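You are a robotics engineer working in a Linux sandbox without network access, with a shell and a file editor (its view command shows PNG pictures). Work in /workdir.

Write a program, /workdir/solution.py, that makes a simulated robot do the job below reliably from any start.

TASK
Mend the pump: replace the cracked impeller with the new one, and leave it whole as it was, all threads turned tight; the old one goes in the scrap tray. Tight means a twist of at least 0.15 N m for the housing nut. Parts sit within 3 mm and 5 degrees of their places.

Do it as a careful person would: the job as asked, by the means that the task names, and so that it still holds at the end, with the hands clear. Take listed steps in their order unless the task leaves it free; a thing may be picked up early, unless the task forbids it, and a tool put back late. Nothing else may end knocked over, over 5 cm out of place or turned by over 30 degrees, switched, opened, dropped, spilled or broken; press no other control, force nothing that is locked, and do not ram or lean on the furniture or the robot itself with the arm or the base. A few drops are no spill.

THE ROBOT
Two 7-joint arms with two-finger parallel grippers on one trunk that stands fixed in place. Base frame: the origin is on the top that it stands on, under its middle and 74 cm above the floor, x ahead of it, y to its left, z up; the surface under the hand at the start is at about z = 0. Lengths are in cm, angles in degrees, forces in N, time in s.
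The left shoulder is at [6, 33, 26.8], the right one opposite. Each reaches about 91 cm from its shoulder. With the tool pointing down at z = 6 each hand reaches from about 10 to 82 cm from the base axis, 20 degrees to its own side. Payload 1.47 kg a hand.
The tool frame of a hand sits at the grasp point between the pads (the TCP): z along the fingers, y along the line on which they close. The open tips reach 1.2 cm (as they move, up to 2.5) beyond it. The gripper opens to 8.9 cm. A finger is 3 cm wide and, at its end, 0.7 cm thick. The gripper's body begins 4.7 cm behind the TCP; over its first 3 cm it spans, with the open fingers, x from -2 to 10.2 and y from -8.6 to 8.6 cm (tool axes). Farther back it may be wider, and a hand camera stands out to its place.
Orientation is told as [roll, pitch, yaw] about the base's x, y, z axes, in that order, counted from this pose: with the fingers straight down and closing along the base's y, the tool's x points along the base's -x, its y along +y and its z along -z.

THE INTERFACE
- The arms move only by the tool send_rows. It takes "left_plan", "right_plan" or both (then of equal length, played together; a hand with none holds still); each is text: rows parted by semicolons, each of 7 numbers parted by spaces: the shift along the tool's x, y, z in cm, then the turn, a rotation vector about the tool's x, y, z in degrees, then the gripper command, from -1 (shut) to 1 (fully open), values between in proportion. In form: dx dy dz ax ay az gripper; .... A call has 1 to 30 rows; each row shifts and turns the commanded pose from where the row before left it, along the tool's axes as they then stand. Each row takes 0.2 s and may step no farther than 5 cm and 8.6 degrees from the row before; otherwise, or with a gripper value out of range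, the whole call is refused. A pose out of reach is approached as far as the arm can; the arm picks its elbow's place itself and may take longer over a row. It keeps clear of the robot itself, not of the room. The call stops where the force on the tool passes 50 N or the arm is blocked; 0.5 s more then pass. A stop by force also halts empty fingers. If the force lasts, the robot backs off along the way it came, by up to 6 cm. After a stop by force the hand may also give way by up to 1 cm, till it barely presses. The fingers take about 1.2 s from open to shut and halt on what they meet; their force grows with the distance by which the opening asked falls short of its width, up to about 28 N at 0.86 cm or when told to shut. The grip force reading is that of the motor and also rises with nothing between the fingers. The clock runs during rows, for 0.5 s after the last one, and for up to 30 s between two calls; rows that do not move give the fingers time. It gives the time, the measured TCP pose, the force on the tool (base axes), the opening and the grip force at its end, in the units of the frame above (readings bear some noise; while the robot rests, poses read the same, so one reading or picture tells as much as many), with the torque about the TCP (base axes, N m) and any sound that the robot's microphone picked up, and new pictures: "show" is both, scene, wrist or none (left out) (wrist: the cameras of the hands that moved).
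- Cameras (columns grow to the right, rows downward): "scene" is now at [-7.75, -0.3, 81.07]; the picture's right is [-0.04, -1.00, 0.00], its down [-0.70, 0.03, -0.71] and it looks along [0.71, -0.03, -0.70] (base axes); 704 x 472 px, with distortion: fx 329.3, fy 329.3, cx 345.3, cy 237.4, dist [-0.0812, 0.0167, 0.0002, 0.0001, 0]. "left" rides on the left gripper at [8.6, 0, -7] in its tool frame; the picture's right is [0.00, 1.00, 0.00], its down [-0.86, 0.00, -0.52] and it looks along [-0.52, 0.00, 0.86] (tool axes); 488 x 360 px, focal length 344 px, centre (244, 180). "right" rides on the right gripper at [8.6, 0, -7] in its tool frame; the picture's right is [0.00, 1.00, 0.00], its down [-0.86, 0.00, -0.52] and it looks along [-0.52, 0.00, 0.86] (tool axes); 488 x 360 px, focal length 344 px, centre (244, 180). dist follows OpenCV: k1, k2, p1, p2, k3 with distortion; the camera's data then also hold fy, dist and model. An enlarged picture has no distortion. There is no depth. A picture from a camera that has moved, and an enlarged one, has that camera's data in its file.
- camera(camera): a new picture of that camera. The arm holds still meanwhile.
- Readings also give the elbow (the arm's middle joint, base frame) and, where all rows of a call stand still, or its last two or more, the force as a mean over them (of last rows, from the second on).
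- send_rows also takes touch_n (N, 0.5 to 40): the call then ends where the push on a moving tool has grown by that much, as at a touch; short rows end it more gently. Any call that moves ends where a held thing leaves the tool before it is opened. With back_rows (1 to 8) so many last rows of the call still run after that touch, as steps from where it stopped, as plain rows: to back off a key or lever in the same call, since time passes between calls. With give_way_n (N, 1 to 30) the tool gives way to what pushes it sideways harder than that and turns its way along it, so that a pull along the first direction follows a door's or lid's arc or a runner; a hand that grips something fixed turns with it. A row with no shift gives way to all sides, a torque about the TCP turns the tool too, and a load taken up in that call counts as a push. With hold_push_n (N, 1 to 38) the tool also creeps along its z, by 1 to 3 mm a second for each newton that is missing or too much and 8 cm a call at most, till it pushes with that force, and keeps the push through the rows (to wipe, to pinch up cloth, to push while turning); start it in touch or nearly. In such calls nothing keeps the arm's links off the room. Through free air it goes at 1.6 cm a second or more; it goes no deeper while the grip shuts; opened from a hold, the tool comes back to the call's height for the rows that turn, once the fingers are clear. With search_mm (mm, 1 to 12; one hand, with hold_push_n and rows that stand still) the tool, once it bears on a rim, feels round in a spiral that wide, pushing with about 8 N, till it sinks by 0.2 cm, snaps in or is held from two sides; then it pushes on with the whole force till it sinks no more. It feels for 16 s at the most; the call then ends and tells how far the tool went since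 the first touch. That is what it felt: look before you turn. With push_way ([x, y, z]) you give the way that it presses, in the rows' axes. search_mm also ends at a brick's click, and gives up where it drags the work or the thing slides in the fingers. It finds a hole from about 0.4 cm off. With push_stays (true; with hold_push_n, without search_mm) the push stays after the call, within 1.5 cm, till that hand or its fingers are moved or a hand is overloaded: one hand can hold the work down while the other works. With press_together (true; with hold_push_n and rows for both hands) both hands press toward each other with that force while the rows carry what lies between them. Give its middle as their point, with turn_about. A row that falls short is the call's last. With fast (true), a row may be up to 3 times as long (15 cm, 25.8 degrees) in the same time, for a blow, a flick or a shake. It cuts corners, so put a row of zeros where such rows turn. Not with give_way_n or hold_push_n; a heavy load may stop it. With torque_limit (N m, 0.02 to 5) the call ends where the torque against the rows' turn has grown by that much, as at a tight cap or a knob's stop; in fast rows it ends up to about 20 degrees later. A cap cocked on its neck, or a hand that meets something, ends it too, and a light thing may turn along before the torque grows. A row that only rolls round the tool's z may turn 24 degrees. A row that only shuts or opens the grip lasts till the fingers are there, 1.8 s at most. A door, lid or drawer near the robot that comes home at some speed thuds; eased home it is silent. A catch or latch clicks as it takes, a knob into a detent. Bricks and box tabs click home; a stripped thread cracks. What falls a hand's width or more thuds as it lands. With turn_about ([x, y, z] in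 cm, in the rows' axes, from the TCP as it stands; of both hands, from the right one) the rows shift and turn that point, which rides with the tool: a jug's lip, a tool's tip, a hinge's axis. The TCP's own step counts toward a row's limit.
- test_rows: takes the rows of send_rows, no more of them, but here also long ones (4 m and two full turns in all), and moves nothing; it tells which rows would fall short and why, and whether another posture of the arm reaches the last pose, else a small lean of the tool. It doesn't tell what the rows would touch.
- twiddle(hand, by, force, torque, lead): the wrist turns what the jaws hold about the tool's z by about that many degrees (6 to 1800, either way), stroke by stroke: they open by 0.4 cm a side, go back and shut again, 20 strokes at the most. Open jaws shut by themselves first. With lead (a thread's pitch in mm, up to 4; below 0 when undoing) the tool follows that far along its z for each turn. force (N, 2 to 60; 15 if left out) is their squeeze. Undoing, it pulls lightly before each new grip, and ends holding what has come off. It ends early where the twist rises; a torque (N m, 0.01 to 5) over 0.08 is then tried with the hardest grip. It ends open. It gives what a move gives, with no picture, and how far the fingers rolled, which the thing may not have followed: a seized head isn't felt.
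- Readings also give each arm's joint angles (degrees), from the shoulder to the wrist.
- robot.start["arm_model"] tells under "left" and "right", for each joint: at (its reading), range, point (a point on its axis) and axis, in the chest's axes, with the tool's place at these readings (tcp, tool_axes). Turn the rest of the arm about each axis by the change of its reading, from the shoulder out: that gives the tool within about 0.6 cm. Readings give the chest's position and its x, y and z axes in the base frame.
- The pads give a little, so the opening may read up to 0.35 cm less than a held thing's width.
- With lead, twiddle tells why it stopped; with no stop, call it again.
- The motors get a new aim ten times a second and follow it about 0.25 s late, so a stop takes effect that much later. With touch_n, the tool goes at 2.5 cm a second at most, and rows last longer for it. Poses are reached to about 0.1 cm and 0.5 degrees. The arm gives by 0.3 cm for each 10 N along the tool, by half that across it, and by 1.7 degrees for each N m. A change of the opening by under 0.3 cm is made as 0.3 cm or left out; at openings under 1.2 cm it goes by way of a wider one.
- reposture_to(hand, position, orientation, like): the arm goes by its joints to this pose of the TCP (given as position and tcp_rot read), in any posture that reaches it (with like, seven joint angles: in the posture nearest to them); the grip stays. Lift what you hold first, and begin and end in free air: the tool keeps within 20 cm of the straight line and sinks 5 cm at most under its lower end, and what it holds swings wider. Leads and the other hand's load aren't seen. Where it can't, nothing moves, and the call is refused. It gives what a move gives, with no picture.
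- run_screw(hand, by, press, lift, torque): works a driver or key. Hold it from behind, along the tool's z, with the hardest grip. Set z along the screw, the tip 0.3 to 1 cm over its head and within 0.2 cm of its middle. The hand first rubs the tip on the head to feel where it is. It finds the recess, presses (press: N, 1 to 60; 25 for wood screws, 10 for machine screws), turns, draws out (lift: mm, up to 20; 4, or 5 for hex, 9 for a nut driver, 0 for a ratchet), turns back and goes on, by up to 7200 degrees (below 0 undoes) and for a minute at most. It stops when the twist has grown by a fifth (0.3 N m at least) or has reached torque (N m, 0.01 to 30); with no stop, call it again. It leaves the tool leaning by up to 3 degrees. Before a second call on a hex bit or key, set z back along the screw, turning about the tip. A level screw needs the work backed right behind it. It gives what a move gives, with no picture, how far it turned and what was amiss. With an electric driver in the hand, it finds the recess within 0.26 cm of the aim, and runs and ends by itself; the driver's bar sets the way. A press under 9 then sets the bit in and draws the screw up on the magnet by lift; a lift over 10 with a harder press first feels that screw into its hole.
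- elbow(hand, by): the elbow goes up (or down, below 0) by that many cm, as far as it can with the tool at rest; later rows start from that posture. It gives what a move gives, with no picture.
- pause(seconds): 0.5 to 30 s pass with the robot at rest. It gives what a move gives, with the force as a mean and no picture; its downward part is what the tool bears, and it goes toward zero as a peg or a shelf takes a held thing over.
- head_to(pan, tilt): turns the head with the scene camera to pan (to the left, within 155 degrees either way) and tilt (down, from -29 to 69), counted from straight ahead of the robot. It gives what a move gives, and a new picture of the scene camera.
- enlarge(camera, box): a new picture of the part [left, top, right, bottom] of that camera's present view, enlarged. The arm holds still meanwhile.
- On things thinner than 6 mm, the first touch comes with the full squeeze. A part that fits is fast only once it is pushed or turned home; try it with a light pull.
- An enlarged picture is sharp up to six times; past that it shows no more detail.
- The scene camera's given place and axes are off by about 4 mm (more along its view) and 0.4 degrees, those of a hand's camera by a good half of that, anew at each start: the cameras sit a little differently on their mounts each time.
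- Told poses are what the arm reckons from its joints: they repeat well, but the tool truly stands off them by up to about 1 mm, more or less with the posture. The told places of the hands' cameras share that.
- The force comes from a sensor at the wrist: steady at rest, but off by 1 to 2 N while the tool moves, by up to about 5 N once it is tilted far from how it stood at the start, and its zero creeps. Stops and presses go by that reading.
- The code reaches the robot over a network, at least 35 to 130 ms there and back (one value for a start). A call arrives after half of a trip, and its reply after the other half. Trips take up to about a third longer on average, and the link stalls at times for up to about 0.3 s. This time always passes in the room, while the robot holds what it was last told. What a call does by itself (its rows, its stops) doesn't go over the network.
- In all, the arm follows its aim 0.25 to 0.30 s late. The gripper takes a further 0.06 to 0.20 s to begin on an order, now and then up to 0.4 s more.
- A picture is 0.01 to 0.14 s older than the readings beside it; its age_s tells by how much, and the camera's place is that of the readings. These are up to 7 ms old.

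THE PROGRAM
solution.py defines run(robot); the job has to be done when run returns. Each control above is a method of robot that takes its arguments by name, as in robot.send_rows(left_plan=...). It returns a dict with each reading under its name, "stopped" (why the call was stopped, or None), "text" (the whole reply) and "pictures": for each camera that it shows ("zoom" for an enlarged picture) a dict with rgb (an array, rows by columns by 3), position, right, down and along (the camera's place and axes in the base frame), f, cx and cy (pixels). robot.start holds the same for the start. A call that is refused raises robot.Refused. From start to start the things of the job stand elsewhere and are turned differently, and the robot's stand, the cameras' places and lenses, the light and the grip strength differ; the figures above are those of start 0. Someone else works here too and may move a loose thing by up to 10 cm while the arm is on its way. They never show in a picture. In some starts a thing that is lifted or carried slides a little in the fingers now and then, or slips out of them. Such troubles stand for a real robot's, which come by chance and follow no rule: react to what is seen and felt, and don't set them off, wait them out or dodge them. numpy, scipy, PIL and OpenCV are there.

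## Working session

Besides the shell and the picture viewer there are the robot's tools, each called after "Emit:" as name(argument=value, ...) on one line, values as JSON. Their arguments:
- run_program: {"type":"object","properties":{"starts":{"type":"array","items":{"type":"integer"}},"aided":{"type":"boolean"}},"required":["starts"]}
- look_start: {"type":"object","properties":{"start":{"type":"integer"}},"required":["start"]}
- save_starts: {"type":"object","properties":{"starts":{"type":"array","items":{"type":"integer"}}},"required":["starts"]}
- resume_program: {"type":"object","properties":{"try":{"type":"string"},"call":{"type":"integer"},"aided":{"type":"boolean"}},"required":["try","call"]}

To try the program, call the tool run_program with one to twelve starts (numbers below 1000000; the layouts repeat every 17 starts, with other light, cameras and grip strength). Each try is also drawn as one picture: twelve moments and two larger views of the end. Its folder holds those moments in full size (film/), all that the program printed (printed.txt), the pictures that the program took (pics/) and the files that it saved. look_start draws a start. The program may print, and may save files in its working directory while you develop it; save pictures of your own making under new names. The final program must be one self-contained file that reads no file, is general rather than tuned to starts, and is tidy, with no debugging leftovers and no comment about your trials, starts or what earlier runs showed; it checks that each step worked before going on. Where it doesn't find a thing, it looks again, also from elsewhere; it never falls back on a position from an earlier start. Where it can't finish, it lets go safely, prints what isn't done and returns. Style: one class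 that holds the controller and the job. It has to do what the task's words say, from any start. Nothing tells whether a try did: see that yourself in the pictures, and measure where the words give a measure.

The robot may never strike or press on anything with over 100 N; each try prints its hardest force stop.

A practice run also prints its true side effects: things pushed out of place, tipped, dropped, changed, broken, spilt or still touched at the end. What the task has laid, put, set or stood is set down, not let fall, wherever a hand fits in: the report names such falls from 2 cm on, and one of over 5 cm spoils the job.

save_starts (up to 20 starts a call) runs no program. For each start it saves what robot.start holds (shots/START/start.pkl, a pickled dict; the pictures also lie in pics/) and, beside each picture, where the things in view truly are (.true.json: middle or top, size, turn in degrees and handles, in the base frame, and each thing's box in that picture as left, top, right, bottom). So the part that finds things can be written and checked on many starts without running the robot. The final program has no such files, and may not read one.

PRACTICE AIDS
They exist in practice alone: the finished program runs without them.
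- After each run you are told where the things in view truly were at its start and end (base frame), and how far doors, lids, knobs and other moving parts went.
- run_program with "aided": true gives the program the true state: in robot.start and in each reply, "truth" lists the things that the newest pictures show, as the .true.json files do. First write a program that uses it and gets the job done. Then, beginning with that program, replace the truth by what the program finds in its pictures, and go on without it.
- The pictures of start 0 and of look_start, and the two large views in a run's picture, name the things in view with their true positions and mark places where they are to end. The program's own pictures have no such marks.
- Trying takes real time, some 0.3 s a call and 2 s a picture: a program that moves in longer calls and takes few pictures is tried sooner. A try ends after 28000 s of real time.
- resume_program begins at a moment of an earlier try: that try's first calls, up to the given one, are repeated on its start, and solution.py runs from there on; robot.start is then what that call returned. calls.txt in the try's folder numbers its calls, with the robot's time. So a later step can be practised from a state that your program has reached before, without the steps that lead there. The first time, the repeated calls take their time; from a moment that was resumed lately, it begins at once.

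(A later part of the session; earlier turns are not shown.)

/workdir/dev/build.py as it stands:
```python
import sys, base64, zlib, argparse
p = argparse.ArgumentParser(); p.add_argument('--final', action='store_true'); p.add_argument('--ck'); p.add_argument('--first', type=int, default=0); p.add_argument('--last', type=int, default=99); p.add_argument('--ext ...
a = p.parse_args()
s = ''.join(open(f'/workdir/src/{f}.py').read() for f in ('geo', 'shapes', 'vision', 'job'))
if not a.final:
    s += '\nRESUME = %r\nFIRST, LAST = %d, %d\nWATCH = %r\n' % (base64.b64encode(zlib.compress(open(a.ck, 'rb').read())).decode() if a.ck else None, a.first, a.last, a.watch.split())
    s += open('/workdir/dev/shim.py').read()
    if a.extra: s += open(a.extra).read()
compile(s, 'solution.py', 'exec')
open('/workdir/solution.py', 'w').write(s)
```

```bash
cd /workdir && sed -n 480,980p src/job.py
```

```text
                if any(quality > .7 and self.inspect(name, pose, 2) for pose, quality in found):
                    return True
        return False

    def find(self, name):
        """Finds a loose thing: about where it was, else from over the pump, else from the head."""
        last = self.lying.get(name, self.lying['pump'])
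        if name in self.lying and name != 'tray' and apart(last, self.seat_pose(name)) < 4:
            self.use(self.worker)
            self.see_pump(self.work_yaw(name, range(0, 360, 30)))
            if self.see_fitted(name) is not None:
                del self.lying[name]
                self.fitted.add(name)
                raise LookupError('the %s is on its seat' % name)
        radii = () if name not in self.lying else (3,) if name in NUTS else (3, 11)
        if any(self.inspect(name, last, radius) for radius in radii) or self.look_round(name, last):
            return
        self.survey()
        if not any(self.inspect(name, guess, 3) for guess in self.guesses(self.scene, name)):
            raise LookupError('the %s is not in sight' % name)

    # ---- taking and putting

    def close_on(self, name, goal, pose):
        """Lowers the open hand round the part, which has that pose, and grips it."""
        part, play = kind(name, pose), .4 if tilt(pose) < ASKEW else .8
        if not (self.move(backed(goal, .3), 1.5, touch_n=6) and self.move(goal, .3, touch_n=6)):
            self.move(backed(self.pose, .15))
        if np.linalg.norm((self.pose - goal)[:3]) > .65 or abs(self.grip(0) - part['width']) > play:
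            self.grip(part['opening'])
            self.move(backed(goal, 5))
            self.snags.append(goal)
            self.lose(name, pose, 'was missed by the fingers')
        self.held, self.grasp = name, compose(inverse(self.measured(self.hand)), pose)
        self.grasp[1] = 0
        if 'impeller' in name and tilt(self.grasp) > 90:        # it is the same either way up
            self.grasp = flipped(self.grasp, part['height'])

    def holds(self, name, pose, rough=False):
        """Poses of the hand round the lying part, each with what speaks against it. Rough ones, from any
        side or by the fingers' edge, will do to get a nut out of a corner."""
        hand, part, holds = self.hand, kind(name, pose), []
        waist, floor = backed(pose, part['waist']), lowest(part['shape'], pose) + .1
        level = pose_at(waist, waist[2])

        def aslant(frame, yaw, by):
            """A hold at that yaw in the frame, leaned about the line on which the fingers close."""
            hold = compose(frame, pose_at((0, 0), 0, yaw, by * heading(yaw + 90)))
            return backed(hold, finger_reach(part['width']) - part['bite'])

        if tilt(pose) < TOPPLED:
            for yaw in range(0, 360, 45 if 'impeller' in name else 20):
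                hold = pose_at((0, 0), part['grip'], yaw)
                at_seat = strain(hand, wound(hand, compose(self.seat_pose(name), hold))) \
                    if name == 'housing' and hand == self.worker else 0
                for by in range(-30, 31, 10):
                    way = leaned(hand, compose(pose, hold), by, waist)
                    uneven = part['width'] * abs(axes(way)[:, 1] @ axes(pose)[:, 2])
                    holds.append((way, at_seat + abs(by) / 10 + 10 * max(uneven - 1, 0)))
            if tilt(pose) > ASKEW:
                holds += [(aslant(waist, yaw, by), 1) for yaw in range(0, 360, 15) for by in (-40, -20, 20, 40)]
        else:
            # Leaned far enough toward one side, the hand can give the part a quarter turn as it sets it down.
            axis, idle = axes(pose)[:, 2], 10 + abs(self.veer) / 20
            if tilt(pose) > OVERTURNED:
                frame, sides = flipped(waist, 0), range(0, 360, part['period'] or 30)
            else:
                frame, sides = level, bearing(axis) + np.array([0, 180] if 'impeller' in name else [0])
            for side in sides:
                holds += [(aslant(frame, side, 60), 0), (aslant(frame, side + 180, -30), 0)]
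                holds += [(aslant(frame, side + back, by), idle)
                          for back, by in ((0, 0), (0, -30), (180, 0), (180, 30))]
            if tilt(pose) <= OVERTURNED:
                holds += [(swung(hold, by * axis, waist), against + 2) for hold, against in holds for by in (-20, 20)]
        if rough:
            holds += [(aslant(level, yaw, by), 14 + abs(by) / 20)
                      for yaw in range(0, 360, 15) for by in (-20, 0, 25, 50)]
            holds += [(compose(hold, pose_at((x, 0), 0)), against + 4) for hold, against in holds for x in (-.8, .8)]
        return [(wound(hand, raised(hold, max(0, floor - lowest(fingers(part['width']), hold)))), against)
                for hold, against in holds]

    def hold_cost(self, name, pose):
        """What speaks against the best hold on a part that lies so."""
        return min(self.cost(hold, name) + against for hold, against in self.holds(name, pose))

    def draw_out(self, name):
        """Draws a flat impeller that lies too near another thing into the open, under the shut finger tips."""
        pose, top = self.lying[name], backed(self.lying[name], kind(name)['height'])
        ways = np.c_[heading(np.arange(0, 360, 15)), np.zeros(24)]
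        around = middle_of(name, pose) + np.vstack([radius * ways for radius in (1, 2, 3, 3.5, 4)])
        shift = min([0 * UP, *2.8 * ways], key=lambda shift: (self.room_at(around + shift, name) < .4).sum())
        if not shift.any() or self.hold_cost(name, pose) < 5:
            return
        goal = self.choose([leaned(self.hand, pose_at(top, top[2] + finger_reach(0), yaw), by, top)
                            for yaw in range(0, 360, 30) for by in (0, 10, 20)], name, shut=True)
        if goal is not None:
            self.opening[self.hand] = 0
            self.go(raised(goal, 3))
            if not self.move(raised(goal, -.5), .12, touch_n=3):
                self.move(self.pose + pose_at(shift, 0), .25, hold_push_n=5)
                self.aim[self.hand], self.lying[name] = self.measured(self.hand), pose + pose_at(shift, 0)
            self.move(raised(self.pose, 4))
            self.find(name)

    def pick_up(self, name):
        if self.held == name:
            return
        self.find(name)
        by_tray = 'tray' in self.lying and apart(self.lying[name], self.lying['tray']) < 12
        if self.failures and by_tray:
            self.find('tray')
        if self.failures and 'impeller' in name and tilt(self.lying[name]) < ASKEW:
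            self.draw_out(name)
        pose = self.lying[name]
        for hand in self.hands_for(pose):
            self.use(hand)
            holds, against = zip(*self.holds(name, pose, name in NUTS))
            goal = self.choose(holds, name, extra=against)
            if goal is not None:
                break
        else:
            raise LookupError('no hand finds a way to the %s' % name)
        self.opening[hand] = kind(name, pose)['opening']
        self.go(backed(goal, 5.5))
        shift = self.see_lying(name, pose, 1) and middle_of(name, self.lying[name]) - middle_of(name, pose)
        if shift is False or np.linalg.norm(shift) > 1.2 or axes(pose)[:, 2] @ axes(self.lying[name])[:, 2] < .95:
            self.snags.append(goal)
            raise LookupError('the %s is not where it was seen' % name)
        goal[:3] += shift
        self.go(backed(goal, 4))
        idle, pose = self.reading('wrist_force')[2], self.lying[name]
        self.close_on(name, goal, pose)
        del self.lying[name]
        self.move(raised(self.pose, 3), 1)
        if by_tray and idle - self.reading('wrist_force')[2] > kind(name)['weight'] + 1:
            self.move(goal, .3, touch_n=6)
            self.let_go(kind(name, pose)['opening'])
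            self.snags.append(goal)
            self.lose(name, pose, 'came up with the tray')

    def let_go(self, opening):
        self.held = None
        self.grip(opening)
        self.move(backed(self.pose, 4.5), 1.5)

    def set_down(self, places):
        """Sets the held part on the best of the places that the hand can reach, as upright as it can."""
        name, part = self.held, kind(self.held)
        self.see_held()
        goals, against, tips = [], [], fingers(self.reading('width'))[::3]
        for (rank, place), yaw in product(enumerate(places), range(0, 360, 30)):
            hold = compose(pose_at(place, place[2], yaw), inverse(self.grasp))
            ways = [leaned(self.hand, hold, by, place) for by in ((0, 10, 20, 30) if 'impeller' in name else (0,))]
            if abs(axes(self.grasp)[1, 2]) > .35:      # gripped endwise, it can't be stood up
                ways.append(pose_at(place, place[2], yaw))
            elif tilt(self.grasp) > TOPPLED:
                swings = (-90, -30, 30, 90) if 'impeller' in name else (-90, 90, 180)
                ways += [swung(hold, by * axes(hold)[:, 1], place) for by in swings]
            for goal in ways:
                goal = raised(goal, place[2] - lowest(part['shape'], compose(goal, self.grasp)))
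                rest, gap = compose(goal, self.grasp), max(0, place[2] + .1 - lowest(tips, goal))
                again = 0 if tilt(rest) < TOPPLED else 30 if tilt(rest) > OVERTURNED else 5 + self.hold_cost(name, rest)
                goals.append(raised(goal, gap))
                against.append(tilt(rest) / 10 + again + 8 * gap + rank / 2)
        goal = self.choose(goals, name, extra=against)
        if goal is None:
            raise LookupError('the %s hand finds no place for the %s' % (self.hand, name))
        self.go(raised(goal, 5.5))
        if self.move(raised(goal, 1), .5, touch_n=2.5) and not self.move(raised(goal, -1.5), .1, touch_n=2):
            self.lying[name] = compose(goal, self.grasp)
            self.let_go(self.reading('width') + 1.45)
        else:
            self.move(raised(goal, 5.5))
            self.free_room[np.linalg.norm(self.grid[..., :2] - goal[:2], axis=2) < 5] = 0
            raise LookupError('the place for the %s is not as it was seen' % name)

    def set_aside(self):
        self.set_down(self.free_spots(self.held))

    def fetch(self, name):
        """Gets the part squarely into the working hand, if need be by setting it down and taking it anew."""
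        for limit in (6, 6, 15, 15, 15):
            self.pick_up(name)
            self.see_held()
            if self.hand == self.worker and tilt(self.grasp) < limit:
                return
            self.set_aside()
        raise LookupError('the %s does not come squarely into the hand' % name)

    # ---- working on the pump

    def work_yaw(self, name, turns, extra=0.):
        """The hand's best yaw at the part's seat, of these turns from the pump's."""
        seat = self.seat_pose(name)
        goal = self.choose([pose_at(seat, seat[2] + kind(name)['grip'], seat[3] + by) for by in turns],
                           'pump', middle_yaw(self.hand, seat), extra)
        if goal is None:
            raise LookupError('the %s hand finds no way to the pump' % self.hand)
        return goal[3]

    def grip_yaw(self, name):
        """The hand's yaw for a fitted part: by the impeller, the fingers have to pass between the studs."""
        if 'impeller' in name:
            return self.work_yaw(name, range(0, 360, 60), np.array([0, 4, 4] * 2))
        return self.work_yaw(name, range(0, 360, 20))

    def grip_fitted(self, name):
        """Grips a part where it sits on the pump."""
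        self.use(self.worker)
        self.opening[self.hand] = kind(name)['width'] + 1.5
        yaw = self.grip_yaw(name)
        self.see_pump(yaw)
        seat = self.seat_pose(name)
        goal = pose_at(seat, seat[2] + kind(name)['grip'], yaw)
        self.go(raised(goal, 5))
        seen = self.see_fitted(name)
        if seen is None and not self.failures:
            raise LookupError('the %s is not seen on the pump' % name)
        gap = 0 if seen is None or seen < .2 else seen
        self.go(raised(goal, gap + 3))
        self.close_on(name, raised(goal, gap), raised(seat, gap))

    def foot_height(self):
        """How high the held part's foot is over its seat."""
        return self.held_pose[2] - self.seat_pose(self.held)[2]

    def roll_range(self):
        """The least and the greatest yaw that the hand can roll to from here."""
        pose, middle = self.pose, middle_yaw(self.hand, self.pose)
        return [next((yaw for yaw in np.linspace(middle + way * ROLL, pose[3], 10)
                      if self.reaches(line(pose, pose_at(pose, pose[2], yaw + 6 * way), 1, 12))), pose[3])
                for way in (-1, 1)]

    def regrip(self, yaw, height):
        """Rolls the opened fingers to the yaw and grips anew the nut, which is that high over its seat."""
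        name, self.held = self.held, None
        seat, grip = self.seat_pose(name), kind(name)['grip']
        self.grip(3.2)
        self.anchor()
        self.move(pose_at(seat, seat[2] + height + grip, self.pose[3]))
        self.roll_to(yaw)
        self.idle_twist = self.reading('wrist_torque')[2]
        self.held, self.grasp = name, pose_at((0, 0), -grip)
        self.grip(0)

    def twist(self):
        return float(self.reading('wrist_torque')[2] - self.idle_twist)

    def unscrew(self, name):
        """Turns the held nut until a light pull lifts it off its stud."""
        (low, high), height = self.roll_range(), self.foot_height()
        for _ in range(40):
            self.regrip(low, height)
            self.roll_to(high)
            start, height = self.pose, height + PITCH * (self.pose[3] - low) / 360
            if height > .5:
                if self.move(raised(start, 1.2), .15, touch_n=6):
                    return
                self.move(start)
            if height > 1.3:
                break
        self.let_go(3.4)
        raise LookupError('the %s does not come off' % name)

    def pull_off(self, name):
        """Draws the held part straight up until it is free."""
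        start = self.pose
        for _ in range(20):
            force = self.push(.3)
            if self.foot_height() > 2.6 or force < -44:
                break
        if force < -8:
            self.move(start, .2, touch_n=40)
            self.let_go(kind(name)['opening'])
            raise LookupError('the %s does not come off' % name)

    def take_off(self, name):
        """Gets the part off the pump and into the hand."""
        if name in self.fitted:
            if not self.held:
                self.grip_fitted(name)
            if name in NUTS:
                self.unscrew(name)
            else:
                self.pull_off(name)
            self.fitted.remove(name)
        self.pick_up(name)

    def put_on(self, name, entry, sunk):
        """Lines the part up over its seat at the entry height and feeds it on until it is below the other."""
        self.fetch(name)
        if name == 'housing':
            yaw = self.work_yaw(name, np.array([0, 120, 240]) - self.grasp[3], np.array([0, 6, 6]))
        else:
            yaw = self.grip_yaw(name)
        self.see_pump(yaw)
        for height in (entry + 2.5, entry + .8, entry):
            self.see_held()
            target = raised(self.seat_pose(name), height)
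            target[3] = nearest(target[3], yaw + self.grasp[3], {'housing': 120, 'new impeller': 15}.get(name, 1))
            over = compose(target, inverse(self.grasp))
            self.go(over)
        if not self.move(raised(self.pose, -entry - .5), .1, touch_n=2 if name in NUTS else 4):
            if self.foot_height() > sunk:
                self.send([self.pose] * 10, hold_push_n=5, search_mm=3)
                self.aim[self.hand] = self.measured(self.hand)
            if self.foot_height() < sunk:
                self.fitted.add(name)
                return
        self.move(raised(over, 3), .5)
        if self.failures:
            self.set_aside()
        raise LookupError('the %s does not find its seat' % name)

    def check_seated(self, name):
        """Makes sure that the part sits home; if it doesn't, it is taken off for another attempt."""
        for _ in range(2):
            self.opening[self.hand] = 8.9
            self.see_pump(self.work_yaw(name, range(0, 360, 30)))
            seat = self.seat_pose(name)
            self.go(pose_at(seat, seat[2] + kind(name)['grip'] + 4.5, self.pose[3]))
            seen = self.see_fitted(name)
            if seen is not None and seen < .25:
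                return
            self.failures += 1
        self.take_off(name)
        raise LookupError('the %s did not sit home' % name)

    def press_home(self, name):
        """Presses the part down with the shut finger tips."""
        seat = self.seat_pose(name)
        over = pose_at(seat, seat[2] + kind(name)['height'] + finger_reach(0) + 2.5, self.pose[3])
        self.go(over)
        self.grip(0)
        if not self.move(raised(over, -3), .15, touch_n=4):
            for _ in range(25):
                if self.push(-.25) > 36:
                    break
        self.move(over, .5)

    def start_thread(self):
        """Turns the nut that has just been put on, about its own axis and before it is let go."""
        (low, high), axis = self.roll_range(), self.held_pose
        for yaw in (min(high, max(self.pose[3], low + 150)), low):
            by = yaw - self.pose[3]
            self.send([swung(self.pose, part * UP, axis) for part in np.linspace(0, by, int(abs(by) / 8) + 2)[1:]],
                      torque_limit=TIGHT)

    def run_down(self, name, least, enough):
        """Turns the held nut down until it takes enough twist, or the least that will do."""
        (low, high), height = self.roll_range(), max(0, self.foot_height())
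        for _ in range(25):
            self.regrip(high, height)
            self.move(raised(self.pose, -.05))
            free = self.roll_to(low, 16, torque_limit=SNUG) and self.twist() < SNUG
            height = max(0, height - PITCH * (high - self.pose[3]) / 360)
            if not free and self.feel_twist(low, high, height, enough) > least:
                return
        self.let_go(3.4)
        raise LookupError('the %s does not get tight' % name)

    def feel_twist(self, low, high, height, enough):
        """Turns the nut on in small steps until the twist is enough; gives the greatest twist."""
        self.regrip(high, height)
        most = 0
        for yaw in np.arange(high - 6, max(low, high - 110), -6):
            self.roll_to(yaw)
            most = max(most, self.twist())
            if most > enough:
                break
        return most

    def ease(self, by):
        """Turns the held nut back."""
        low, high = self.roll_range()
        strokes = int(np.ceil(by / max(high - low, 30)))
        for _ in range(strokes):
            self.regrip(low, 0)
            self.roll_to(low + by / strokes)

    # ---- the job

    def get_ready(self):
        for self.hand in SIDE:
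            self.park()
        self.find_pump()
        self.spot_from_head('tray')
        for place in self.sightings(self.scene, 'new impeller')[:1]:
            self.lying['new impeller'] = pose_at(place, self.ground_at(place))
        self.worker = min(SIDE, key=lambda hand: max(
            abs(apart(self.lying[name], shoulder(hand)) - 48) for name in ('pump', 'tray') if name in self.lying))
        self.use(self.worker)

    def remove(self, name):
        self.take_off(name)
        self.set_aside()

    def in_tray(self, name):
        """Looks whether the part lies in the tray."""
        self.find('tray')
        if not self.see_lying(name, self.lying[name], 2):
            self.find(name)
        tray, part = self.lying['tray'], self.lying[name]
        return gaps(TRAY, tray, pose_at(middle_of(name, part), tray[2] + 1.4)[None, :3])[0] < -1.3 \
            and lowest(IMPELLER, part) < tray[2] + 1.4

    def scrap(self, name):
        """Lays the part in the tray. One that has fallen into it stays there if the fingers can't get at it."""
        if self.failures > 3 and name in self.lying and self.in_tray(name):
            return
        self.take_off(name)
        self.fetch(name)
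        self.find('tray')
        self.set_down([self.lying['tray'][:3] + .4 * UP])
        if not self.in_tray(name):
            raise LookupError('the %s is not in the tray' % name)

    def fit_impeller(self, name):
        if name not in self.fitted:
            self.put_on(name, 2.5, 2.25)
            for _ in range(20):
                if self.push(-.25) > 36 or self.foot_height() < .15:
                    break
            self.move(self.measured(self.hand), .3)
            self.let_go(6.4)
        self.press_home(name)
        self.check_seated(name)

    def fit_housing(self, name):
        if name not in self.fitted:
            self.put_on(name, 2.8, .3)
            self.let_go(4.4)
        self.check_seated(name)

    def screw_on(self, name, slack=0):
        """Screws the nut tight, or leaves it slack by that angle: a nut that is tight too early tips the housing."""
        if name not in self.fitted:
            self.put_on(name, 1.7, .75)
            self.start_thread()
        elif not self.held:
            self.grip_fitted(name)
        if slack:
            self.run_down(name, SNUG, SNUG)
            self.ease(slack)
        else:
            self.run_down(name, TIGHT, ENOUGH)
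        self.let_go(3.4)
        self.check_seated(name)

    def steps(self):
        return [('find the kit', self.get_ready)] \
            + [('take off the ' + name, self.remove, name) for name in (*NUTS, 'housing')] \
            + [('put the old impeller in the scrap tray', self.scrap, 'old impeller'),
               ('fit the new impeller', self.fit_impeller, 'new impeller'),
               ('put the housing back', self.fit_housing, 'housing')] \
            + [('run the %s down' % name, self.screw_on, name, slack) for name, slack in zip(NUTS, (220, 70))] \
            + [('screw the %s tight' % name, self.screw_on, name) for name in NUTS[::-1]] \
            + [('take the hands clear', self.park)]

    def attempt(self, task, step, *arguments):
        """Takes the step, again if it goes wrong; tells whether it got done."""
        for self.failures in range(ATTEMPTS):
            try:
                if self.failures:
                    self.get_free()
                step(*arguments)
                return True
            except (LookupError, self.robot.Refused) as trouble:
                print('To %s: %s.' % (task, trouble))
            except RuntimeError as trouble:
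                print('To %s: %s.' % (task, trouble))
                break
        return False

    def withdraw(self):
        """Lets go of what the hand holds where it is safe, and takes the hand clear."""
        if self.held in self.fitted:
            self.let_go(kind(self.held)['opening'])
        elif self.held:
            self.set_aside()
        self.park()

    def mend(self):
        steps = self.steps()
        while steps and self.attempt(*steps[0]):
            steps.pop(0)
        if steps:
            self.attempt('let go and withdraw', self.withdraw)
            print('Not done: %s.' % '; '.join(step[0] for step in steps))
        else:
            print('The pump is mended.')


def run(robot):
    PumpMender(robot).mend()
```

```bash
cd /workdir && cat src/shapes.py src/vision.py; cat dev/shim.py; cat dev/ev.py
```

```text
# ---------------------------------------------------------------- the kit's shapes
# A shape is a list of upright convex prisms (outline, bottom, top); one without height is a mark.

def disc(radius, bottom, top, at=(0, 0)):
    return radius * heading(np.arange(0, 360, 10)) + at, bottom, top


def ring(radius, z, at=(0, 0)):
    return disc(radius, z + .02, z + .02, at)


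def bore(radius, z, at=(0, 0)):
    """The mouth of a hole in an underside."""
    return disc(radius, z - .02, z + .1, at)


def block(x, y, bottom, top, yaw=0.):
    corners = np.array([[x[0], y[0]], [x[1], y[0]], [x[1], y[1]], [x[0], y[1]]])
    return corners @ turn([0, 0, yaw])[:2, :2].T, bottom, top


def flange(corner, bottom, top):
    return np.vstack([stud + corner * heading(bearing(stud) + np.linspace(-60, 60, 9))
                      for stud in STUDS]), bottom, top


def shifted(shape, at, z):
    return [(outline + at, bottom + z, top + z) for outline, bottom, top in shape]


def fingers(width):
    """The fingers in the frame of the hand's pose."""
    sections = (1.2, .9, -finger_reach(width), 1), (1.5, 1.4, -.3, 4), (1.5, 3, 2.8, 6)
    return [block((-half, half), sorted([side * width / 2, side * (width / 2 + thick)]), bottom, top)
            for side in (1, -1) for half, thick, bottom, top in sections]


BOARD_TOP = .9
STUDS = 4.6 * heading(np.array([0., 120., 240.]))
PITCH = .1
# Heights over the pump's foot.
PLATE_TOP, SHAFT_TOP, NUT_SEAT, STUD_TOP = 6.6, 8.6, 9.7, 10.9

# Twists on a nut in N m: it bears on the housing, it is surely tight, it has had enough.
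SNUG, TIGHT, ENOUGH = .11, .2, .25

NUT = [disc(1.1, .7, 1.92), disc(.79, 0, .7), ring(.315, 1.92), bore(.315, 0)]
HOUSING = [disc(3.06, 0, 2.5), flange(.89, 2.5, 3.1), disc(1.09, 3.4, 4.75), ring(1.39, 3.1)] \
    + [ring(.37, 3.1, stud) for stud in STUDS] + [bore(.37, 2.5, stud) for stud in STUDS] + [bore(2.67, 0)]
IMPELLER = [disc(1.3, 0, 2.2), ring(.82, 2.2), ring(.64, 2.19)] \
    + [block((1.2, 2.2), (-.16, .16), 0, 2.2, yaw) for yaw in range(0, 360, 45)] \
    + [disc(.225, 0, 2.2, 2.28 * heading(yaw)) for yaw in range(0, 360, 45)]
BARE_PUMP = [block((-6.5, 6.5), (-8, 8), 0, 2), flange(.89, 5.9, 6.5), disc(2.95, 6.5, PLATE_TOP),
             disc(.58, PLATE_TOP, SHAFT_TOP)] \
    + [disc(.3, 6.5, STUD_TOP - .3, stud) for stud in STUDS] \
    + [disc(.2, STUD_TOP - .3, STUD_TOP, stud) for stud in STUDS]
TRAY = [(np.vstack([corner + 1.2 * heading(yaw + np.linspace(0, 90, 7)) for corner, yaw in
                    (((4.3, 5.3), 0), ((-4.3, 5.3), 90), ((-4.3, -5.3), 180), ((4.3, -5.3), 270))]), 0, 2.8)]

# Where no other thing can be.
PUMP_CORE = [BARE_PUMP[0], disc(3, 0, 6.5)]

# What the hand has to keep clear of.
PUMP_BULK = [BARE_PUMP[0], block((-2.9, 2.9), (-5.7, 5.7), 0, 2.5), block((-1.1, 1.1), (-8, 8), 0, 5.5),
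             flange(1., 0, 11.7)]
TRAY_BULK = [block((-5.5, 5.5), (-6.5, 6.5), 0, .4)] \
    + [block((5.1, 5.5), (-6.5, 6.5), 0, 2.8, yaw) for yaw in (0, 180)] \
    + [block((6.1, 6.5), (-5.5, 5.5), 0, 2.8, yaw) for yaw in (90, 270)]

NUTS = ['first nut', 'second nut', 'third nut']
# period: of the yaw (0: round); weight: in N; grip: the TCP's height over the foot; waist: that of the gripped band;
# width: across that band; bite: how far leaning fingers reach past it; opening: of the fingers as they come;
# tilts: in which it may lie; proof: the share of confirmed edges that it takes to believe in it at a new place.
KINDS = {
    'nut': dict(shape=NUT, bulk=[disc(1.2, 0, 1.9)], radius=1.2, height=1.9, period=0, weight=.35,
                grip=3.1, waist=1.3, width=2.2, bite=.77, opening=4.2, tilts=(0, 64, 90, 180), proof=.85),
    'housing': dict(shape=HOUSING, bulk=[flange(.9, 0, 4.8)], radius=5.5, height=4.8, period=120, weight=2.9,
                    grip=6., waist=4.45, width=2.15, bite=.45, opening=4.4, tilts=(0, 18, 45, 90, 148, 180),
                    proof=.8, overturned=dict(waist=.8, width=6.05, bite=.8, opening=7.4)),
    'impeller': dict(shape=IMPELLER, bulk=[disc(2.5, 0, 2.2)], radius=2.5, height=2.2, period=45, weight=.45,
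                     grip=2.65, waist=1.1, width=4.85, bite=1.7, opening=6., tilts=(0, 18, 45, 90), proof=.88),
    'tray': dict(shape=TRAY, bulk=TRAY_BULK, radius=8.5, height=2.8, period=180, opening=8.9, proof=.55),
    'pump': dict(shape=BARE_PUMP, bulk=PUMP_BULK, radius=8., height=11.6, period=360, opening=8.9),
}


def kind(name, pose=None):
    """What is known of the thing. In some poses it has to be gripped elsewhere."""
    part = KINDS[name.split()[-1]]
    return {**part, **part.get('overturned', {})} if pose is not None and tilt(pose) > OVERTURNED else part


def middle_of(name, pose):
    return backed(pose, kind(name)['height'] / 2)[:3]


def between_fingers(name, hand, pose):
    """Whether a hand of that pose could be holding a part of that pose."""
    axis = np.array([(backed(pose, z) - hand)[:3] for z in np.linspace(.6, kind(name)['height'] - .4, 9)])
    return (abs(axis @ axes(hand) - [0, 0, -1.5]) < [2.2, .7, 1.8]).all(1).any()


# ---------------------------------------------------------------- seeing
# A view is a dict: a picture with its camera's place ('eye') and axes, and the shapes that
# stand in the way ('covers', each with its pose).

def view_of(picture, mount=np.zeros(6), covers=()):
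    frame = np.column_stack([picture['right'], picture['down'], picture['along']]).astype(float)
    told = dict(picture, eye=np.array(picture['position'], float), frame=frame, covers=list(covers),
                image=cv2.GaussianBlur(np.sqrt(np.float32(picture['rgb']) + 10), (0, 0), .8))
    return remounted(told, mount)


def remounted(view, mount):
    """The view with its camera shifted and turned about its own axes."""
    return dict(view, eye=view['eye'] + view['frame'] @ mount[:3], frame=view['frame'] @ turn(mount[3:]))


def project(view, points):
    local = (np.asarray(points, float) - view['eye']) @ view['frame']
    x, y = np.moveaxis(local[..., :2] / np.maximum(local[..., 2:], .1), -1, 0)
    if view.get('dist') is not None:
        k1, k2, p1, p2, k3 = view['dist']
        r2 = np.minimum(x * x + y * y, 3)
        bulge = 1 + r2 * (k1 + r2 * (k2 + r2 * k3))
        x, y = (x * bulge + 2 * p1 * x * y + p2 * (r2 + 2 * x * x),
                y * bulge + 2 * p2 * x * y + p1 * (r2 + 2 * y * y))
    return np.stack([view['cx'] + view['f'] * x, view['cy'] + view.get('fy', view['f']) * y], -1)


def in_frame(view, pixels, margin=3):
    size = np.array(view['rgb'].shape[1::-1])
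    return ((pixels > margin) & (pixels < size - margin)).all(-1)


def sample(image, pixels):
    return cv2.remap(image, np.float32(pixels - .5), None, cv2.INTER_LINEAR, borderMode=cv2.BORDER_REPLICATE)


def ground(centre, z, half, cell):
    """A square grid of points at height z, indexed [x, y]."""
    steps = np.arange(-round(half / cell), round(half / cell) + 1) * cell
    x, y = np.meshgrid(centre[0] + steps, centre[1] + steps, indexing='ij')
    return np.stack([x, y, np.full_like(x, z)], -1)


def blocked(prism, points, eye):
    """Which of the points the prism hides from the eye."""
    normals, limits = faces(prism)
    room, rate = limits - points @ normals.T, (eye - points) @ normals.T + 1e-12
    enter = np.where(rate < 0, room / rate, 0).max(1)
    leave = np.where(rate > 0, room / rate, 1).min(1)
    return np.maximum(enter, 0) < leave


def hidden(view, points):
    """Which of the points lie behind the view's covers."""
    behind = np.zeros(len(points), bool)
    for cover, at in view['covers']:
        for prism in cover:
            behind |= blocked(prism, (points - at[:3]) @ axes(at), (view['eye'] - at[:3]) @ axes(at))
    return behind


def seen_edges(view, shape, pose, gap=.15):
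    """Points on the edges that the view shows of the shape, and their directions, in its frame."""
    rotation = axes(pose)
    eye = (view['eye'] - pose[:3]) @ rotation
    found = []
    for owner, (outline, bottom, top) in enumerate(shape):
        side = np.roll(outline, -1, 0) - outline
        length = np.linalg.norm(side, axis=1)
        facing = (side[:, ::-1] * [1, -1] * (eye[:2] - outline)).sum(1) > 0
        ends = np.cumsum(length)
        along = np.arange(gap / 2, ends[-1], gap)
        k = np.searchsorted(ends, along)
        way = side[k] / length[k, None]
        place = outline[k] + way * (along - ends[k] + length[k])[:, None]
        rims = [(top - .01, eye[2] > top), (bottom + .01, eye[2] < bottom)]
        for z, in_sight in rims if top > bottom else rims[:1]:
            found += [[*p, z, *w, 0, owner] for p, w, front in zip(place, way, facing[k])
                      if in_sight or front and top > bottom]
        found += [[*corner, z, 0, 0, 1, owner] for corner in outline[facing != np.roll(facing, 1)]
                  for z in np.arange(bottom + gap, top - gap / 2, gap)]
    found = np.array(found)
    points, world = found[:, :3], found[:, :3] @ rotation.T + pose[:3]
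    keep = in_frame(view, project(view, world)) & ~hidden(view, world)
    for owner, prism in enumerate(shape):
        if prism[2] > prism[1]:
            keep &= ~blocked(prism, points, eye) | (found[:, 6] == owner)
    return points[keep], found[keep, 3:6]


def best_matches(view, shape, poses, radius, cell=.08, count=1):
    """Slides each of the poses over the level within the radius; gives the best (score, pose) pairs."""
    size = extent_of(shape) + 3
    level = np.mean([p[2] + max(prism[2] for prism in shape) * axes(p)[2, 2] * .8 for p in poses])
    grid = ground(poses[0], level, radius + size, cell)
    pixels = project(view, grid)
    scale = cell * view['f'] / np.linalg.norm(view['eye'] - poses[0][:3])
    flat = sample(cv2.GaussianBlur(view['image'], (0, 0), .4 * scale), pixels)
    gx, gy = cv2.Sobel(flat, -1, 0, 1, scale=1 / 8), cv2.Sobel(flat, -1, 1, 0, scale=1 / 8)
    field = np.dstack([(gx * gx - gy * gy).sum(2), 2 * (gx * gy).sum(2)])
    field *= (in_frame(view, pixels) / ((gx * gx + gy * gy).sum(2) + .1))[..., None]
    field = cv2.GaussianBlur(np.float32(field), (0, 0), .8)
    n = round(size / cell)
    offsets = ground((0, 0), 0, (len(grid) // 2 - n) * cell, cell)
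    matches = []
    for pose in poses:
        points, ways = seen_edges(view, shape, pose, 2 * cell)
        if len(points) < 10:
            continue
        rays = np.stack([points, points + .01 * ways]) @ axes(pose).T + pose[:3] - view['eye']
        start, end = (view['eye'] + rays * ((level - view['eye'][2]) / rays[..., 2:]))[..., :2]
        cells = np.round((start - poses[0][:2]) / cell).astype(int)
        inside = (np.abs(cells) <= n).all(1)
        template = np.zeros((2 * n + 1, 2 * n + 1, 2), np.float32)
        np.add.at(template, tuple(cells[inside].T + n),
                  -heading(2 * bearing((end - start)[inside].T)) / len(points))
        score = cv2.matchTemplate(field, template, cv2.TM_CCORR)
        score[np.linalg.norm(offsets, axis=2) > radius] = -1
        for _ in range(count):
            peak = np.unravel_index(score.argmax(), score.shape)
            matches.append((float(score[peak]), pose + [*offsets[peak], 0, 0, 0]))
            score[np.linalg.norm(offsets - offsets[peak], axis=2) < 1] = -1
    return sorted(matches, key=lambda match: -match[0])


def edge_marks(view, shape, pose, reach):
    """Pairs the shape's edge points with the picture's edges that lie within reach of them."""
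    points, ways = seen_edges(view, shape, pose)
    if len(points) < 12:
        return None
    world = points @ axes(pose).T + pose[:3]
    pixels = project(view, world)
    along = project(view, world + .01 * ways @ axes(pose).T) - pixels
    along /= np.linalg.norm(along, axis=1, keepdims=True) + 1e-12
    across = along[:, ::-1] * [1, -1]
    scale = view['f'] / ((world - view['eye']) @ view['frame'][:, 2])
    span = max(2.5, reach * scale.mean())
    steps = np.arange(-np.ceil(span) - 1, np.ceil(span) + 1.1, .5)
    line = pixels[:, None] + steps[:, None] * across[:, None]
    profile = sum(sample(view['image'], line + k * along[:, None]) for k in (-1, 0, 1)) / 3
    slope = np.linalg.norm(np.gradient(profile, .5, axis=1), axis=2)
    before, middle, after = slope[:, :-2], slope[:, 1:-1], slope[:, 2:]
    peak = (middle >= before) & (middle > after) & (middle > .15)
    merit = peak * middle / (middle + .6) * np.exp(-(steps[1:-1] / span) ** 2)
    at = np.arange(len(points)), merit.argmax(1)
    bend = np.minimum(before[at] - 2 * middle[at] + after[at], -1e-6)
    offset = steps[1:-1][at[1]] + np.clip((before[at] - after[at]) / bend / 4, -.25, .25)
    weight = peak[at] * middle[at] / (middle[at] + .4)
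    return points, pixels + offset[:, None] * across, across / scale[:, None], weight


def fit(views, shape, pose, free, reaches=(.3, .15, .08, .05), calibrate=False):
    """Draws the shape onto the edges in the views, by the free terms of its pose and, on request,
    the camera's mount. Gives the pose, the share of its edges that are confirmed, and the mount."""
    pose, mount = np.array(pose, float), np.zeros(6)

    def unpack(change):
        step = np.zeros(6)
        step[free] = change[:len(free)]
        rotation = turn(step[[4, 5, 3]]) @ axes(pose)
        return (pose_of(pose[:3] + step[:3], rotation, pose[3]),
                mount + change[len(free):] if calibrate else mount)

    def misses(at, on):
        rotation = axes(at)
        return np.concatenate([
            ((project(remounted(view, on), points @ rotation.T + at[:3]) - pixels) * across).sum(1)
            for view, (points, pixels, across, _) in zip(views, marks)])

    size = len(free) + 6 * calibrate
    stiffness = np.r_[np.full(len(free), 1e-4), np.full(6 * calibrate, .3)]
    for reach in reaches:
        marks = [edge_marks(remounted(view, mount), shape, pose, reach) for view in views]
        if any(mark is None for mark in marks):
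            return pose, 0., mount
        weight = np.concatenate([mark[3] for mark in marks])
        miss, change = misses(pose, mount), np.zeros(size)
        slopes = np.column_stack([(misses(*unpack(step)) - miss) * 100 for step in np.eye(size) / 100])
        pull = stiffness * np.r_[np.zeros(len(free)), mount][:size]
        for spread in reach * np.array([1, .5, .3, .3, .3]):
            trust = weight / (1 + ((miss + slopes @ change) / spread) ** 2)
            change = -np.linalg.solve(slopes.T * trust @ slopes + np.diag(stiffness),
                                      slopes.T @ (trust * miss) + pull)
        pose, mount = unpack(change)
    confirmed = (np.abs(misses(pose, mount)) < .06) & (weight > 0)
    return pose, float(confirmed.sum() / max(len(confirmed), 35 * extent_of(shape))), mount


def colours(view, grid):
    """Hue (degrees), saturation and value at the grid's points; the value is 0 outside the picture."""
    pixels = project(view, grid)
    rgb = sample(np.float32(view['rgb']), pixels) * in_frame(view, pixels)[..., None]
    return np.moveaxis(cv2.cvtColor(np.float32(rgb / 255), cv2.COLOR_RGB2HSV), 2, 0)


def coloured(name, hue, saturation, value, mirroring=False):
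    """Where a thing of that name could be, by its colour; a nut's or the tray's gloss may be mirroring the room."""
    if name == 'board':
        return (hue > 85) & (hue < 185) & (saturation > .07) & (value > .12)
    if name == 'tray':
        return ((hue < 13) | (hue > 340)) & (saturation > (.25 if mirroring else .45)) & (value > .2)
    if name == 'new impeller':
        return (hue > 200) & (hue < 250) & (saturation > .3) & (value > .1)
    if name == 'old impeller':
        return (value > 0) & (value < .36) & (saturation < .6)
    if name in NUTS:
        return (value > .15) & (saturation < (.55 if mirroring else .38))
    return (hue > 13) & (hue < 50) & (saturation > .35)


def morphed(mask, how, cells):
    kernel = cv2.getStructuringElement(cv2.MORPH_ELLIPSE, (cells, cells))
    return cv2.morphologyEx(np.uint8(mask), how, kernel) > 0


def patches(mask):
    """The mask's connected patches, the largest first."""
    count, labels, stats, _ = cv2.connectedComponentsWithStats(np.uint8(mask))
    return [labels == k + 1 for k in np.argsort(-stats[1:, cv2.CC_STAT_AREA])[:40]]


def hull(mask):
    outline = cv2.convexHull(cv2.findNonZero(np.uint8(mask)))
    return cv2.fillConvexPoly(np.zeros(mask.shape, np.uint8), outline, 1) > 0


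def room_within(mask):
    return cv2.distanceTransform(np.uint8(mask), cv2.DIST_L2, 5) * CELL




# ================= development shim (not part of the final program)
import pickle, traceback, os, time, sys
np.set_printoptions(precision=2, suppress=True, linewidth=200)
_log = open('log.txt', 'w'); _n = [0]; _pic = [0]; _seen = set()
def L(*a):
    _log.write(' '.join(str(np.round(x, 3)) if isinstance(x, (float, np.floating)) else str(x) for x in a) + '\n'); _log.flush()
class Spy:
    def __init__(s, robot): s.r = robot; s.start = robot.start; s.Refused = robot.Refused; s.m = None; s.truth = robot.start.get('truth')
    def __getattr__(s, name):
        def f(**k):
            r = getattr(s.r, name)(**k); _n[0] += 1
            if r.get('truth') and name in ('enlarge', 'camera'):
                t = r['truth']; t = t['things'] if isinstance(t, dict) else t
                now = ['%s %s t%s y%s' % (x['name'], x['centre'], x.get('tilt'), x.get('yaw')) for x in t if 'centre' in x]
                new = [x for x in now if x not in _seen]; _seen.update(new)
                if new: L('    TRUTH', '; '.join(new))
            if name in ('enlarge', 'camera'): return r
            h = k.get('hand') or ('left' if 'left_plan' in k else 'right')
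            skip = ('left_', 'right_', 'chest', 'head', 'clock', 'right joints', 'left joints', 'stops so far')
            extra = [l.replace('the force on the tool changed by as much as was asked; the commanded pose now lies on the row', 'TOUCH|').split('|')[0][:200] for l in r['text'].split('\n') if l and not l.startswith(skip)]
            if name == 'test_rows':
                if 'short' in r['text']: L('   test', extra)
                return r
            o = {a: b for a, b in k.items() if 'plan' not in a and a != 'hand'}
            L('  ', _n[0], name[:4], r['clock'], h[0], r[h+'_position'], r[h+'_tcp_rot'], 'F', r[h+'_wrist_force'], 'Tz', r[h+'_wrist_torque'][2], 'w', r[h+'_width'], 'j7', r[h+'_joint angles'][6], ('foot %.2f' % (compose(pose_of(np.array(r[h+'_position']), Rotation.from_euler('xyz', r[h+'_tcp_rot'], degrees=True).as_matrix()), s.m.grasp)[2] - s.m.seat_pose(s.m.held)[2])) if s.m and s.m.held else '', o or '', extra or '')
            return r
        return f
def _wrap(name, show=False):
    f = getattr(PumpMender, name)
    def g(self, *a, **k):
        L('>', name, *[x for x in a if isinstance(x, (str, float, int))])
        r = f(self, *a, **k)
        if name == 'see_held': L('    grasp', self.grasp)
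        if name == 'calibrate': L('    mount', self.mount[self.hand])
        if name == 'foot_height': L('    foot', float(r))
        if name == 'choose': L('    goal', r, 'cost', float(self.cost(r, a[1])) if r is not None else '')
        if name in ('roll_range', 'feel_twist', 'see_fitted'): L('    ->', name, np.array(r))
        return r
    setattr(PumpMender, name, g)
for _name in vars(PumpMender).copy():
    if _name in 'see_held calibrate choose put_on see_pump find pick_up set_down let_go survey roll_range feel_twist ease see_fitted look_round inspect check_seated press_home run_down unscrew pull_off draw_out tuck'.split() + WATCH: _wrap(_name)
_match = PumpMender.match
def _m(self, view, name, guesses, radius, *a, **k):
    t = time.time(); pose, q = _match(self, view, name, guesses, radius, *a, **k); guess = guesses[0]
    _pic[0] += 1
    L('    match', _pic[0], name, 'r', radius, pose, 'q %.2f' % q, 'moved', pose[:3]-guess[:3], '%.1fs' % (time.time()-t), 'n', len(guesses))
    keep = {a: b for a, b in view.items() if a not in ('image', 'rgb')}
    keep['jpg'] = cv2.imencode('.jpg', view['rgb'], [1, 97])[1]
    with open('fits.pkl', 'ab') as f: pickle.dump(dict(n=_pic[0], view=keep, name=name, shape=self.shape_of(name), guess=guess, pose=pose, q=q, radius=radius, grasp=self.grasp, held=self.held, lying=dict(self.lying), fitted=set(self.fitted), count=len(guesses), hand=self.measured(self.hand) if self.hand else None), f)
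    return pose, q
PumpMender.match = _m
def _save(m, k):
    d = {a: b for a, b in vars(m).items() if a not in ('robot', 'state', 'scene', 'grid')}
    d['lens'] = {h: ({a: b for a, b in v.items() if a not in ('image', 'rgb')}, p) for h, (v, p) in m.lens.items()}
    for a in ('board_room', 'free_room'):
        if d[a] is not None: d[a] = np.packbits(d[a] > 0)
    pickle.dump(d, open('ck%02d.pkl' % k, 'wb'))
def run(robot):
    spy = Spy(robot)
    if RESUME:
        import base64, zlib
        m = PumpMender.__new__(PumpMender); vars(m).update(pickle.loads(zlib.decompress(base64.b64decode(RESUME))))
        m.robot, m.state, m.grid, m.scene = spy, dict(robot.start), ground(MAP_MIDDLE, BOARD_TOP, MAP_HALF, CELL), None
        for v, _ in m.lens.values(): v['rgb'] = np.zeros((360, 488, 3), np.uint8)
        n = len(m.grid)
        for a in ('board_room', 'free_room'): k = np.unpackbits(getattr(m, a))[:n*n].reshape(n, n) > 0; setattr(m, a, room_within(k) - room_within(~k) * (a == 'board_room'))
    else:
        m = PumpMender(spy)
    spy.m = m; vars(m).setdefault('snags', []); vars(m).setdefault('failures', 0)
    try:
        DRIVE(m)
    except Exception as e:
        L('EXC', traceback.format_exc()); print('EXC', repr(e), traceback.format_exc()[-300:] if not isinstance(e, (RuntimeError, LookupError)) or isinstance(e, (KeyError, IndexError)) else '')
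    print('end', m.state['clock'])
_print = print
def print(*a):
    _print(*a); L('PRINT', *a)
    e = sys.exc_info()[1]
    if isinstance(e, (KeyError, IndexError)): _print(traceback.format_exc()[-500:])
def DRIVE(m):
    for k, step in enumerate(m.steps()):
        if k < FIRST: continue
        if k > LAST: break
        L('== step', k, step[0], 'call', _n[0], 'clock', m.state['clock']); _save(m, k)
        if not m.attempt(*step): print('GAVE UP', k); break
import sys, re, numpy as np
# unusual events: shifts in the fingers, things found elsewhere, weak matches, stops
for d in sys.argv[1:]:
    out = []; prev = ''; step = ''; call = ''
    for l in open(d + '/log.txt'):
        if l.startswith('== step'): step = l.split()[2]
        m = re.match(r'\s+(\d+) send', l)
        if m: call = m[1]
        m = re.match(r'\s+match (\d+) (.*?) r (\S+) \[(.*?)\] q (\S+) moved \[(.*?)\]', l)
        if m:
            mv = np.array(m[6].split(), float); q = float(m[5]); p = np.array(m[4].split(), float)
            if prev.startswith('> see_held') and (np.linalg.norm(mv) > .3 or q < .8): out.append('s%s c%s #%s held %s %s q%.2f lean %s' % (step, call, m[1], m[2], mv, q, p[4:].round()))
            elif int(step) > 0 and not prev.startswith('> see_held') and (np.hypot(*mv[:2]) > .7 or q < .72): out.append('s%s c%s #%s %s r%s %s q%.2f' % (step, call, m[1], m[2], m[3], mv[:2].round(1), q))
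        if l.startswith('PRINT') and 'end' not in l[:10]: out.append('s%s c%s %s' % (step, call, l[6:].strip().split(': ')[-1]))
        if ' send ' in l and re.search(r"\['(?!stopped in row \d+ \(\w+ hand\): (TOUCH|the torque))(?!the \w+ tool went)", l): out.append('s%s c%s %s' % (step, call, l[l.rindex("['"):].strip()[:90]))
        if not l.startswith('    TRUTH'): prev = l
    seen = []; [seen.append(o) for o in out if o not in seen]
    print(d.split('/')[-1], ' | '.join(seen[:14]))
```

```bash
cd /workdir && cat dev/mkres.py; python3 dev/mkres.py 048_start146 "second nut"; ls runs | tail -15
```

```text
import sys, re, subprocess
# usage: mkres.py RUN "part name" [which slip] [last step]: builds a program that goes on from just after that slip
run, name = 'runs/' + sys.argv[1], sys.argv[2]; which = int(sys.argv[3]) if len(sys.argv) > 3 else 0
for l in open(run + '/log.txt'):
    if l.startswith('== step'): step = int(l.split()[2])
    m = re.match(r'\s+(\d+) send \S+ ([lr]) ', l)
    if m: call, hand = int(m[1]), {'l': 'left', 'r': 'right'}[m[2]]
    if l.startswith('PRINT') and name + ' slipped' in l:
        if not which: break
        which -= 1
last = int(sys.argv[4]) if len(sys.argv) > 4 else step
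open('/tmp/x.py', 'w').write('''
def DRIVE(m):
    m.hand = %r; name = %r
    for h, side in SIDE.items():
        m.aim[h] = m.measured(h, middle_yaw(h, np.array(m.state[h + '_position'])) + side * m.state[h + '_joint angles'][6])
    m.opening[m.hand] = 0; m.fitted.discard(name); m.held = None
    pump, at = m.lying['pump'], m.pose
    m.lying[name] = pose_at(at, pump[2] + NUT_SEAT if apart(at, pump) < 5.5 else m.ground_at(at))
    L('DROP'); first = []
    for k in range(%d, %d):
        L('== step', k); _save(m, k)
        task, step, *args = m.steps()[k]
        def later(*a):
            if not first: first.append(1); raise LookupError('resumed')
            step(*a)
        if not m.attempt(task, later, *args): print('GAVE UP', k); break
''' % (hand, name, step, last + 1))
subprocess.run(['python3', 'dev/build.py', '--ck', '%s/ck%02d.pkl' % (run, step), '--extra', '/tmp/x.py'])
print('resume at call', call)
resume at call 164
045_start150
046_start133
047_start130
048_start138
048_start139
048_start140
048_start141
048_start142
048_start143
048_start144
048_start145
048_start146
048_start147
048_start148
048_start149
```

Emit:
resume_program(try="048_start146", call=164, aided=true)

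```text
start 146: the program ran to its end; ended at 665 s after 286 calls; force stops 0; side effects: none; picture: runs/049_start146/film.png
truly, at the start (base frame, cm): impeller middle [16.1, -3.9, 1.6], turned 147.0 degrees; pump housing middle [32.2, -15.0, 9.9], turned -90.0 degrees; housing nut middle [35.6, -15.0, 11.5], turned -90.0 degrees; housing nut middle [28.7, -11.0, 11.5], turned -90.0 degrees; housing nut middle [28.7, -19.0, 11.5], turned -90.0 degrees; scrap tray top [35.4, 3.2, 1.3], turned -86.0 degrees; water pump leaflet middle [60.2, 15.3, 13.3], turned -91.0 degrees; water pump body middle [31.0, -15.0, 6.4], turned -90.0 degrees; scrap tray middle [35.4, 3.2, 2.3], turned -86.0 degrees; water pump kit board middle [33.0, -15.0, 0.5], turned -90.0 degrees; striped t-shirt middle [61.9, -28.0, 3.9], its own corners (two of the hem, then the upper outer ends) [[69.9, -28.4, 0.6], [62.3, -30.3, 0.5], [60.2, -18.2, 0.5], [67.9, -35.3, 0.7]], the middle of its top edge [52.8, -22.7, 0.5], 17% lying open; white washing basket middle [62.7, -27.0, 4.5], turned -90.0 degrees
truly, at the end (base frame, cm): impeller middle [16.1, -3.9, 1.6], turned 147.0 degrees; pump housing middle [32.2, -15.0, 9.9], turned -90.0 degrees; housing nut middle [30.0, -29.0, 1.9], turned 26.0 degrees; housing nut middle [34.4, -5.7, 2.0], turned 10.0 degrees; housing nut middle [28.7, -19.0, 11.5], turned -90.0 degrees; scrap tray top [36.8, 2.3, 1.3], turned -80.0 degrees; scrap tray middle [36.8, 2.3, 2.3], turned -80.0 degrees; water pump body middle [31.0, -15.0, 6.4], turned -90.0 degrees; water pump kit board middle [33.0, -15.0, 0.5], turned -90.0 degrees; water pump leaflet middle [60.2, 15.3, 13.3], turned -91.0 degrees; striped t-shirt middle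 [61.9, -28.0, 3.9], its own corners (two of the hem, then the upper outer ends) [[69.9, -28.4, 0.6], [62.3, -30.3, 0.5], [60.2, -18.2, 0.5], [67.9, -35.3, 0.7]], the middle of its top edge [52.8, -22.7, 0.5], 17% lying open; white washing basket middle [62.7, -27.0, 4.5], turned -90.0 degrees
To take off the second nut: resumed.
To take off the second nut: the second nut was missed by the fingers.
To take off the second nut: the second nut was missed by the fingers.
To take off the second nut: the second nut was missed by the fingers.
To take off the second nut: the second nut was missed by the fingers.
To take off the second nut: the left hand did not get through.
To take off the second nut: the second nut was missed by the fingers.
To take off the second nut: the second nut was missed by the fingers.
To take off the second nut: the second nut was missed by the fingers.
To take off the second nut: the second nut was missed by the fingers.
To take off the second nut: the second nut was missed by the fingers.
To take off the second nut: the second nut was missed by the fingers.
GAVE UP 2
end 665.3
```

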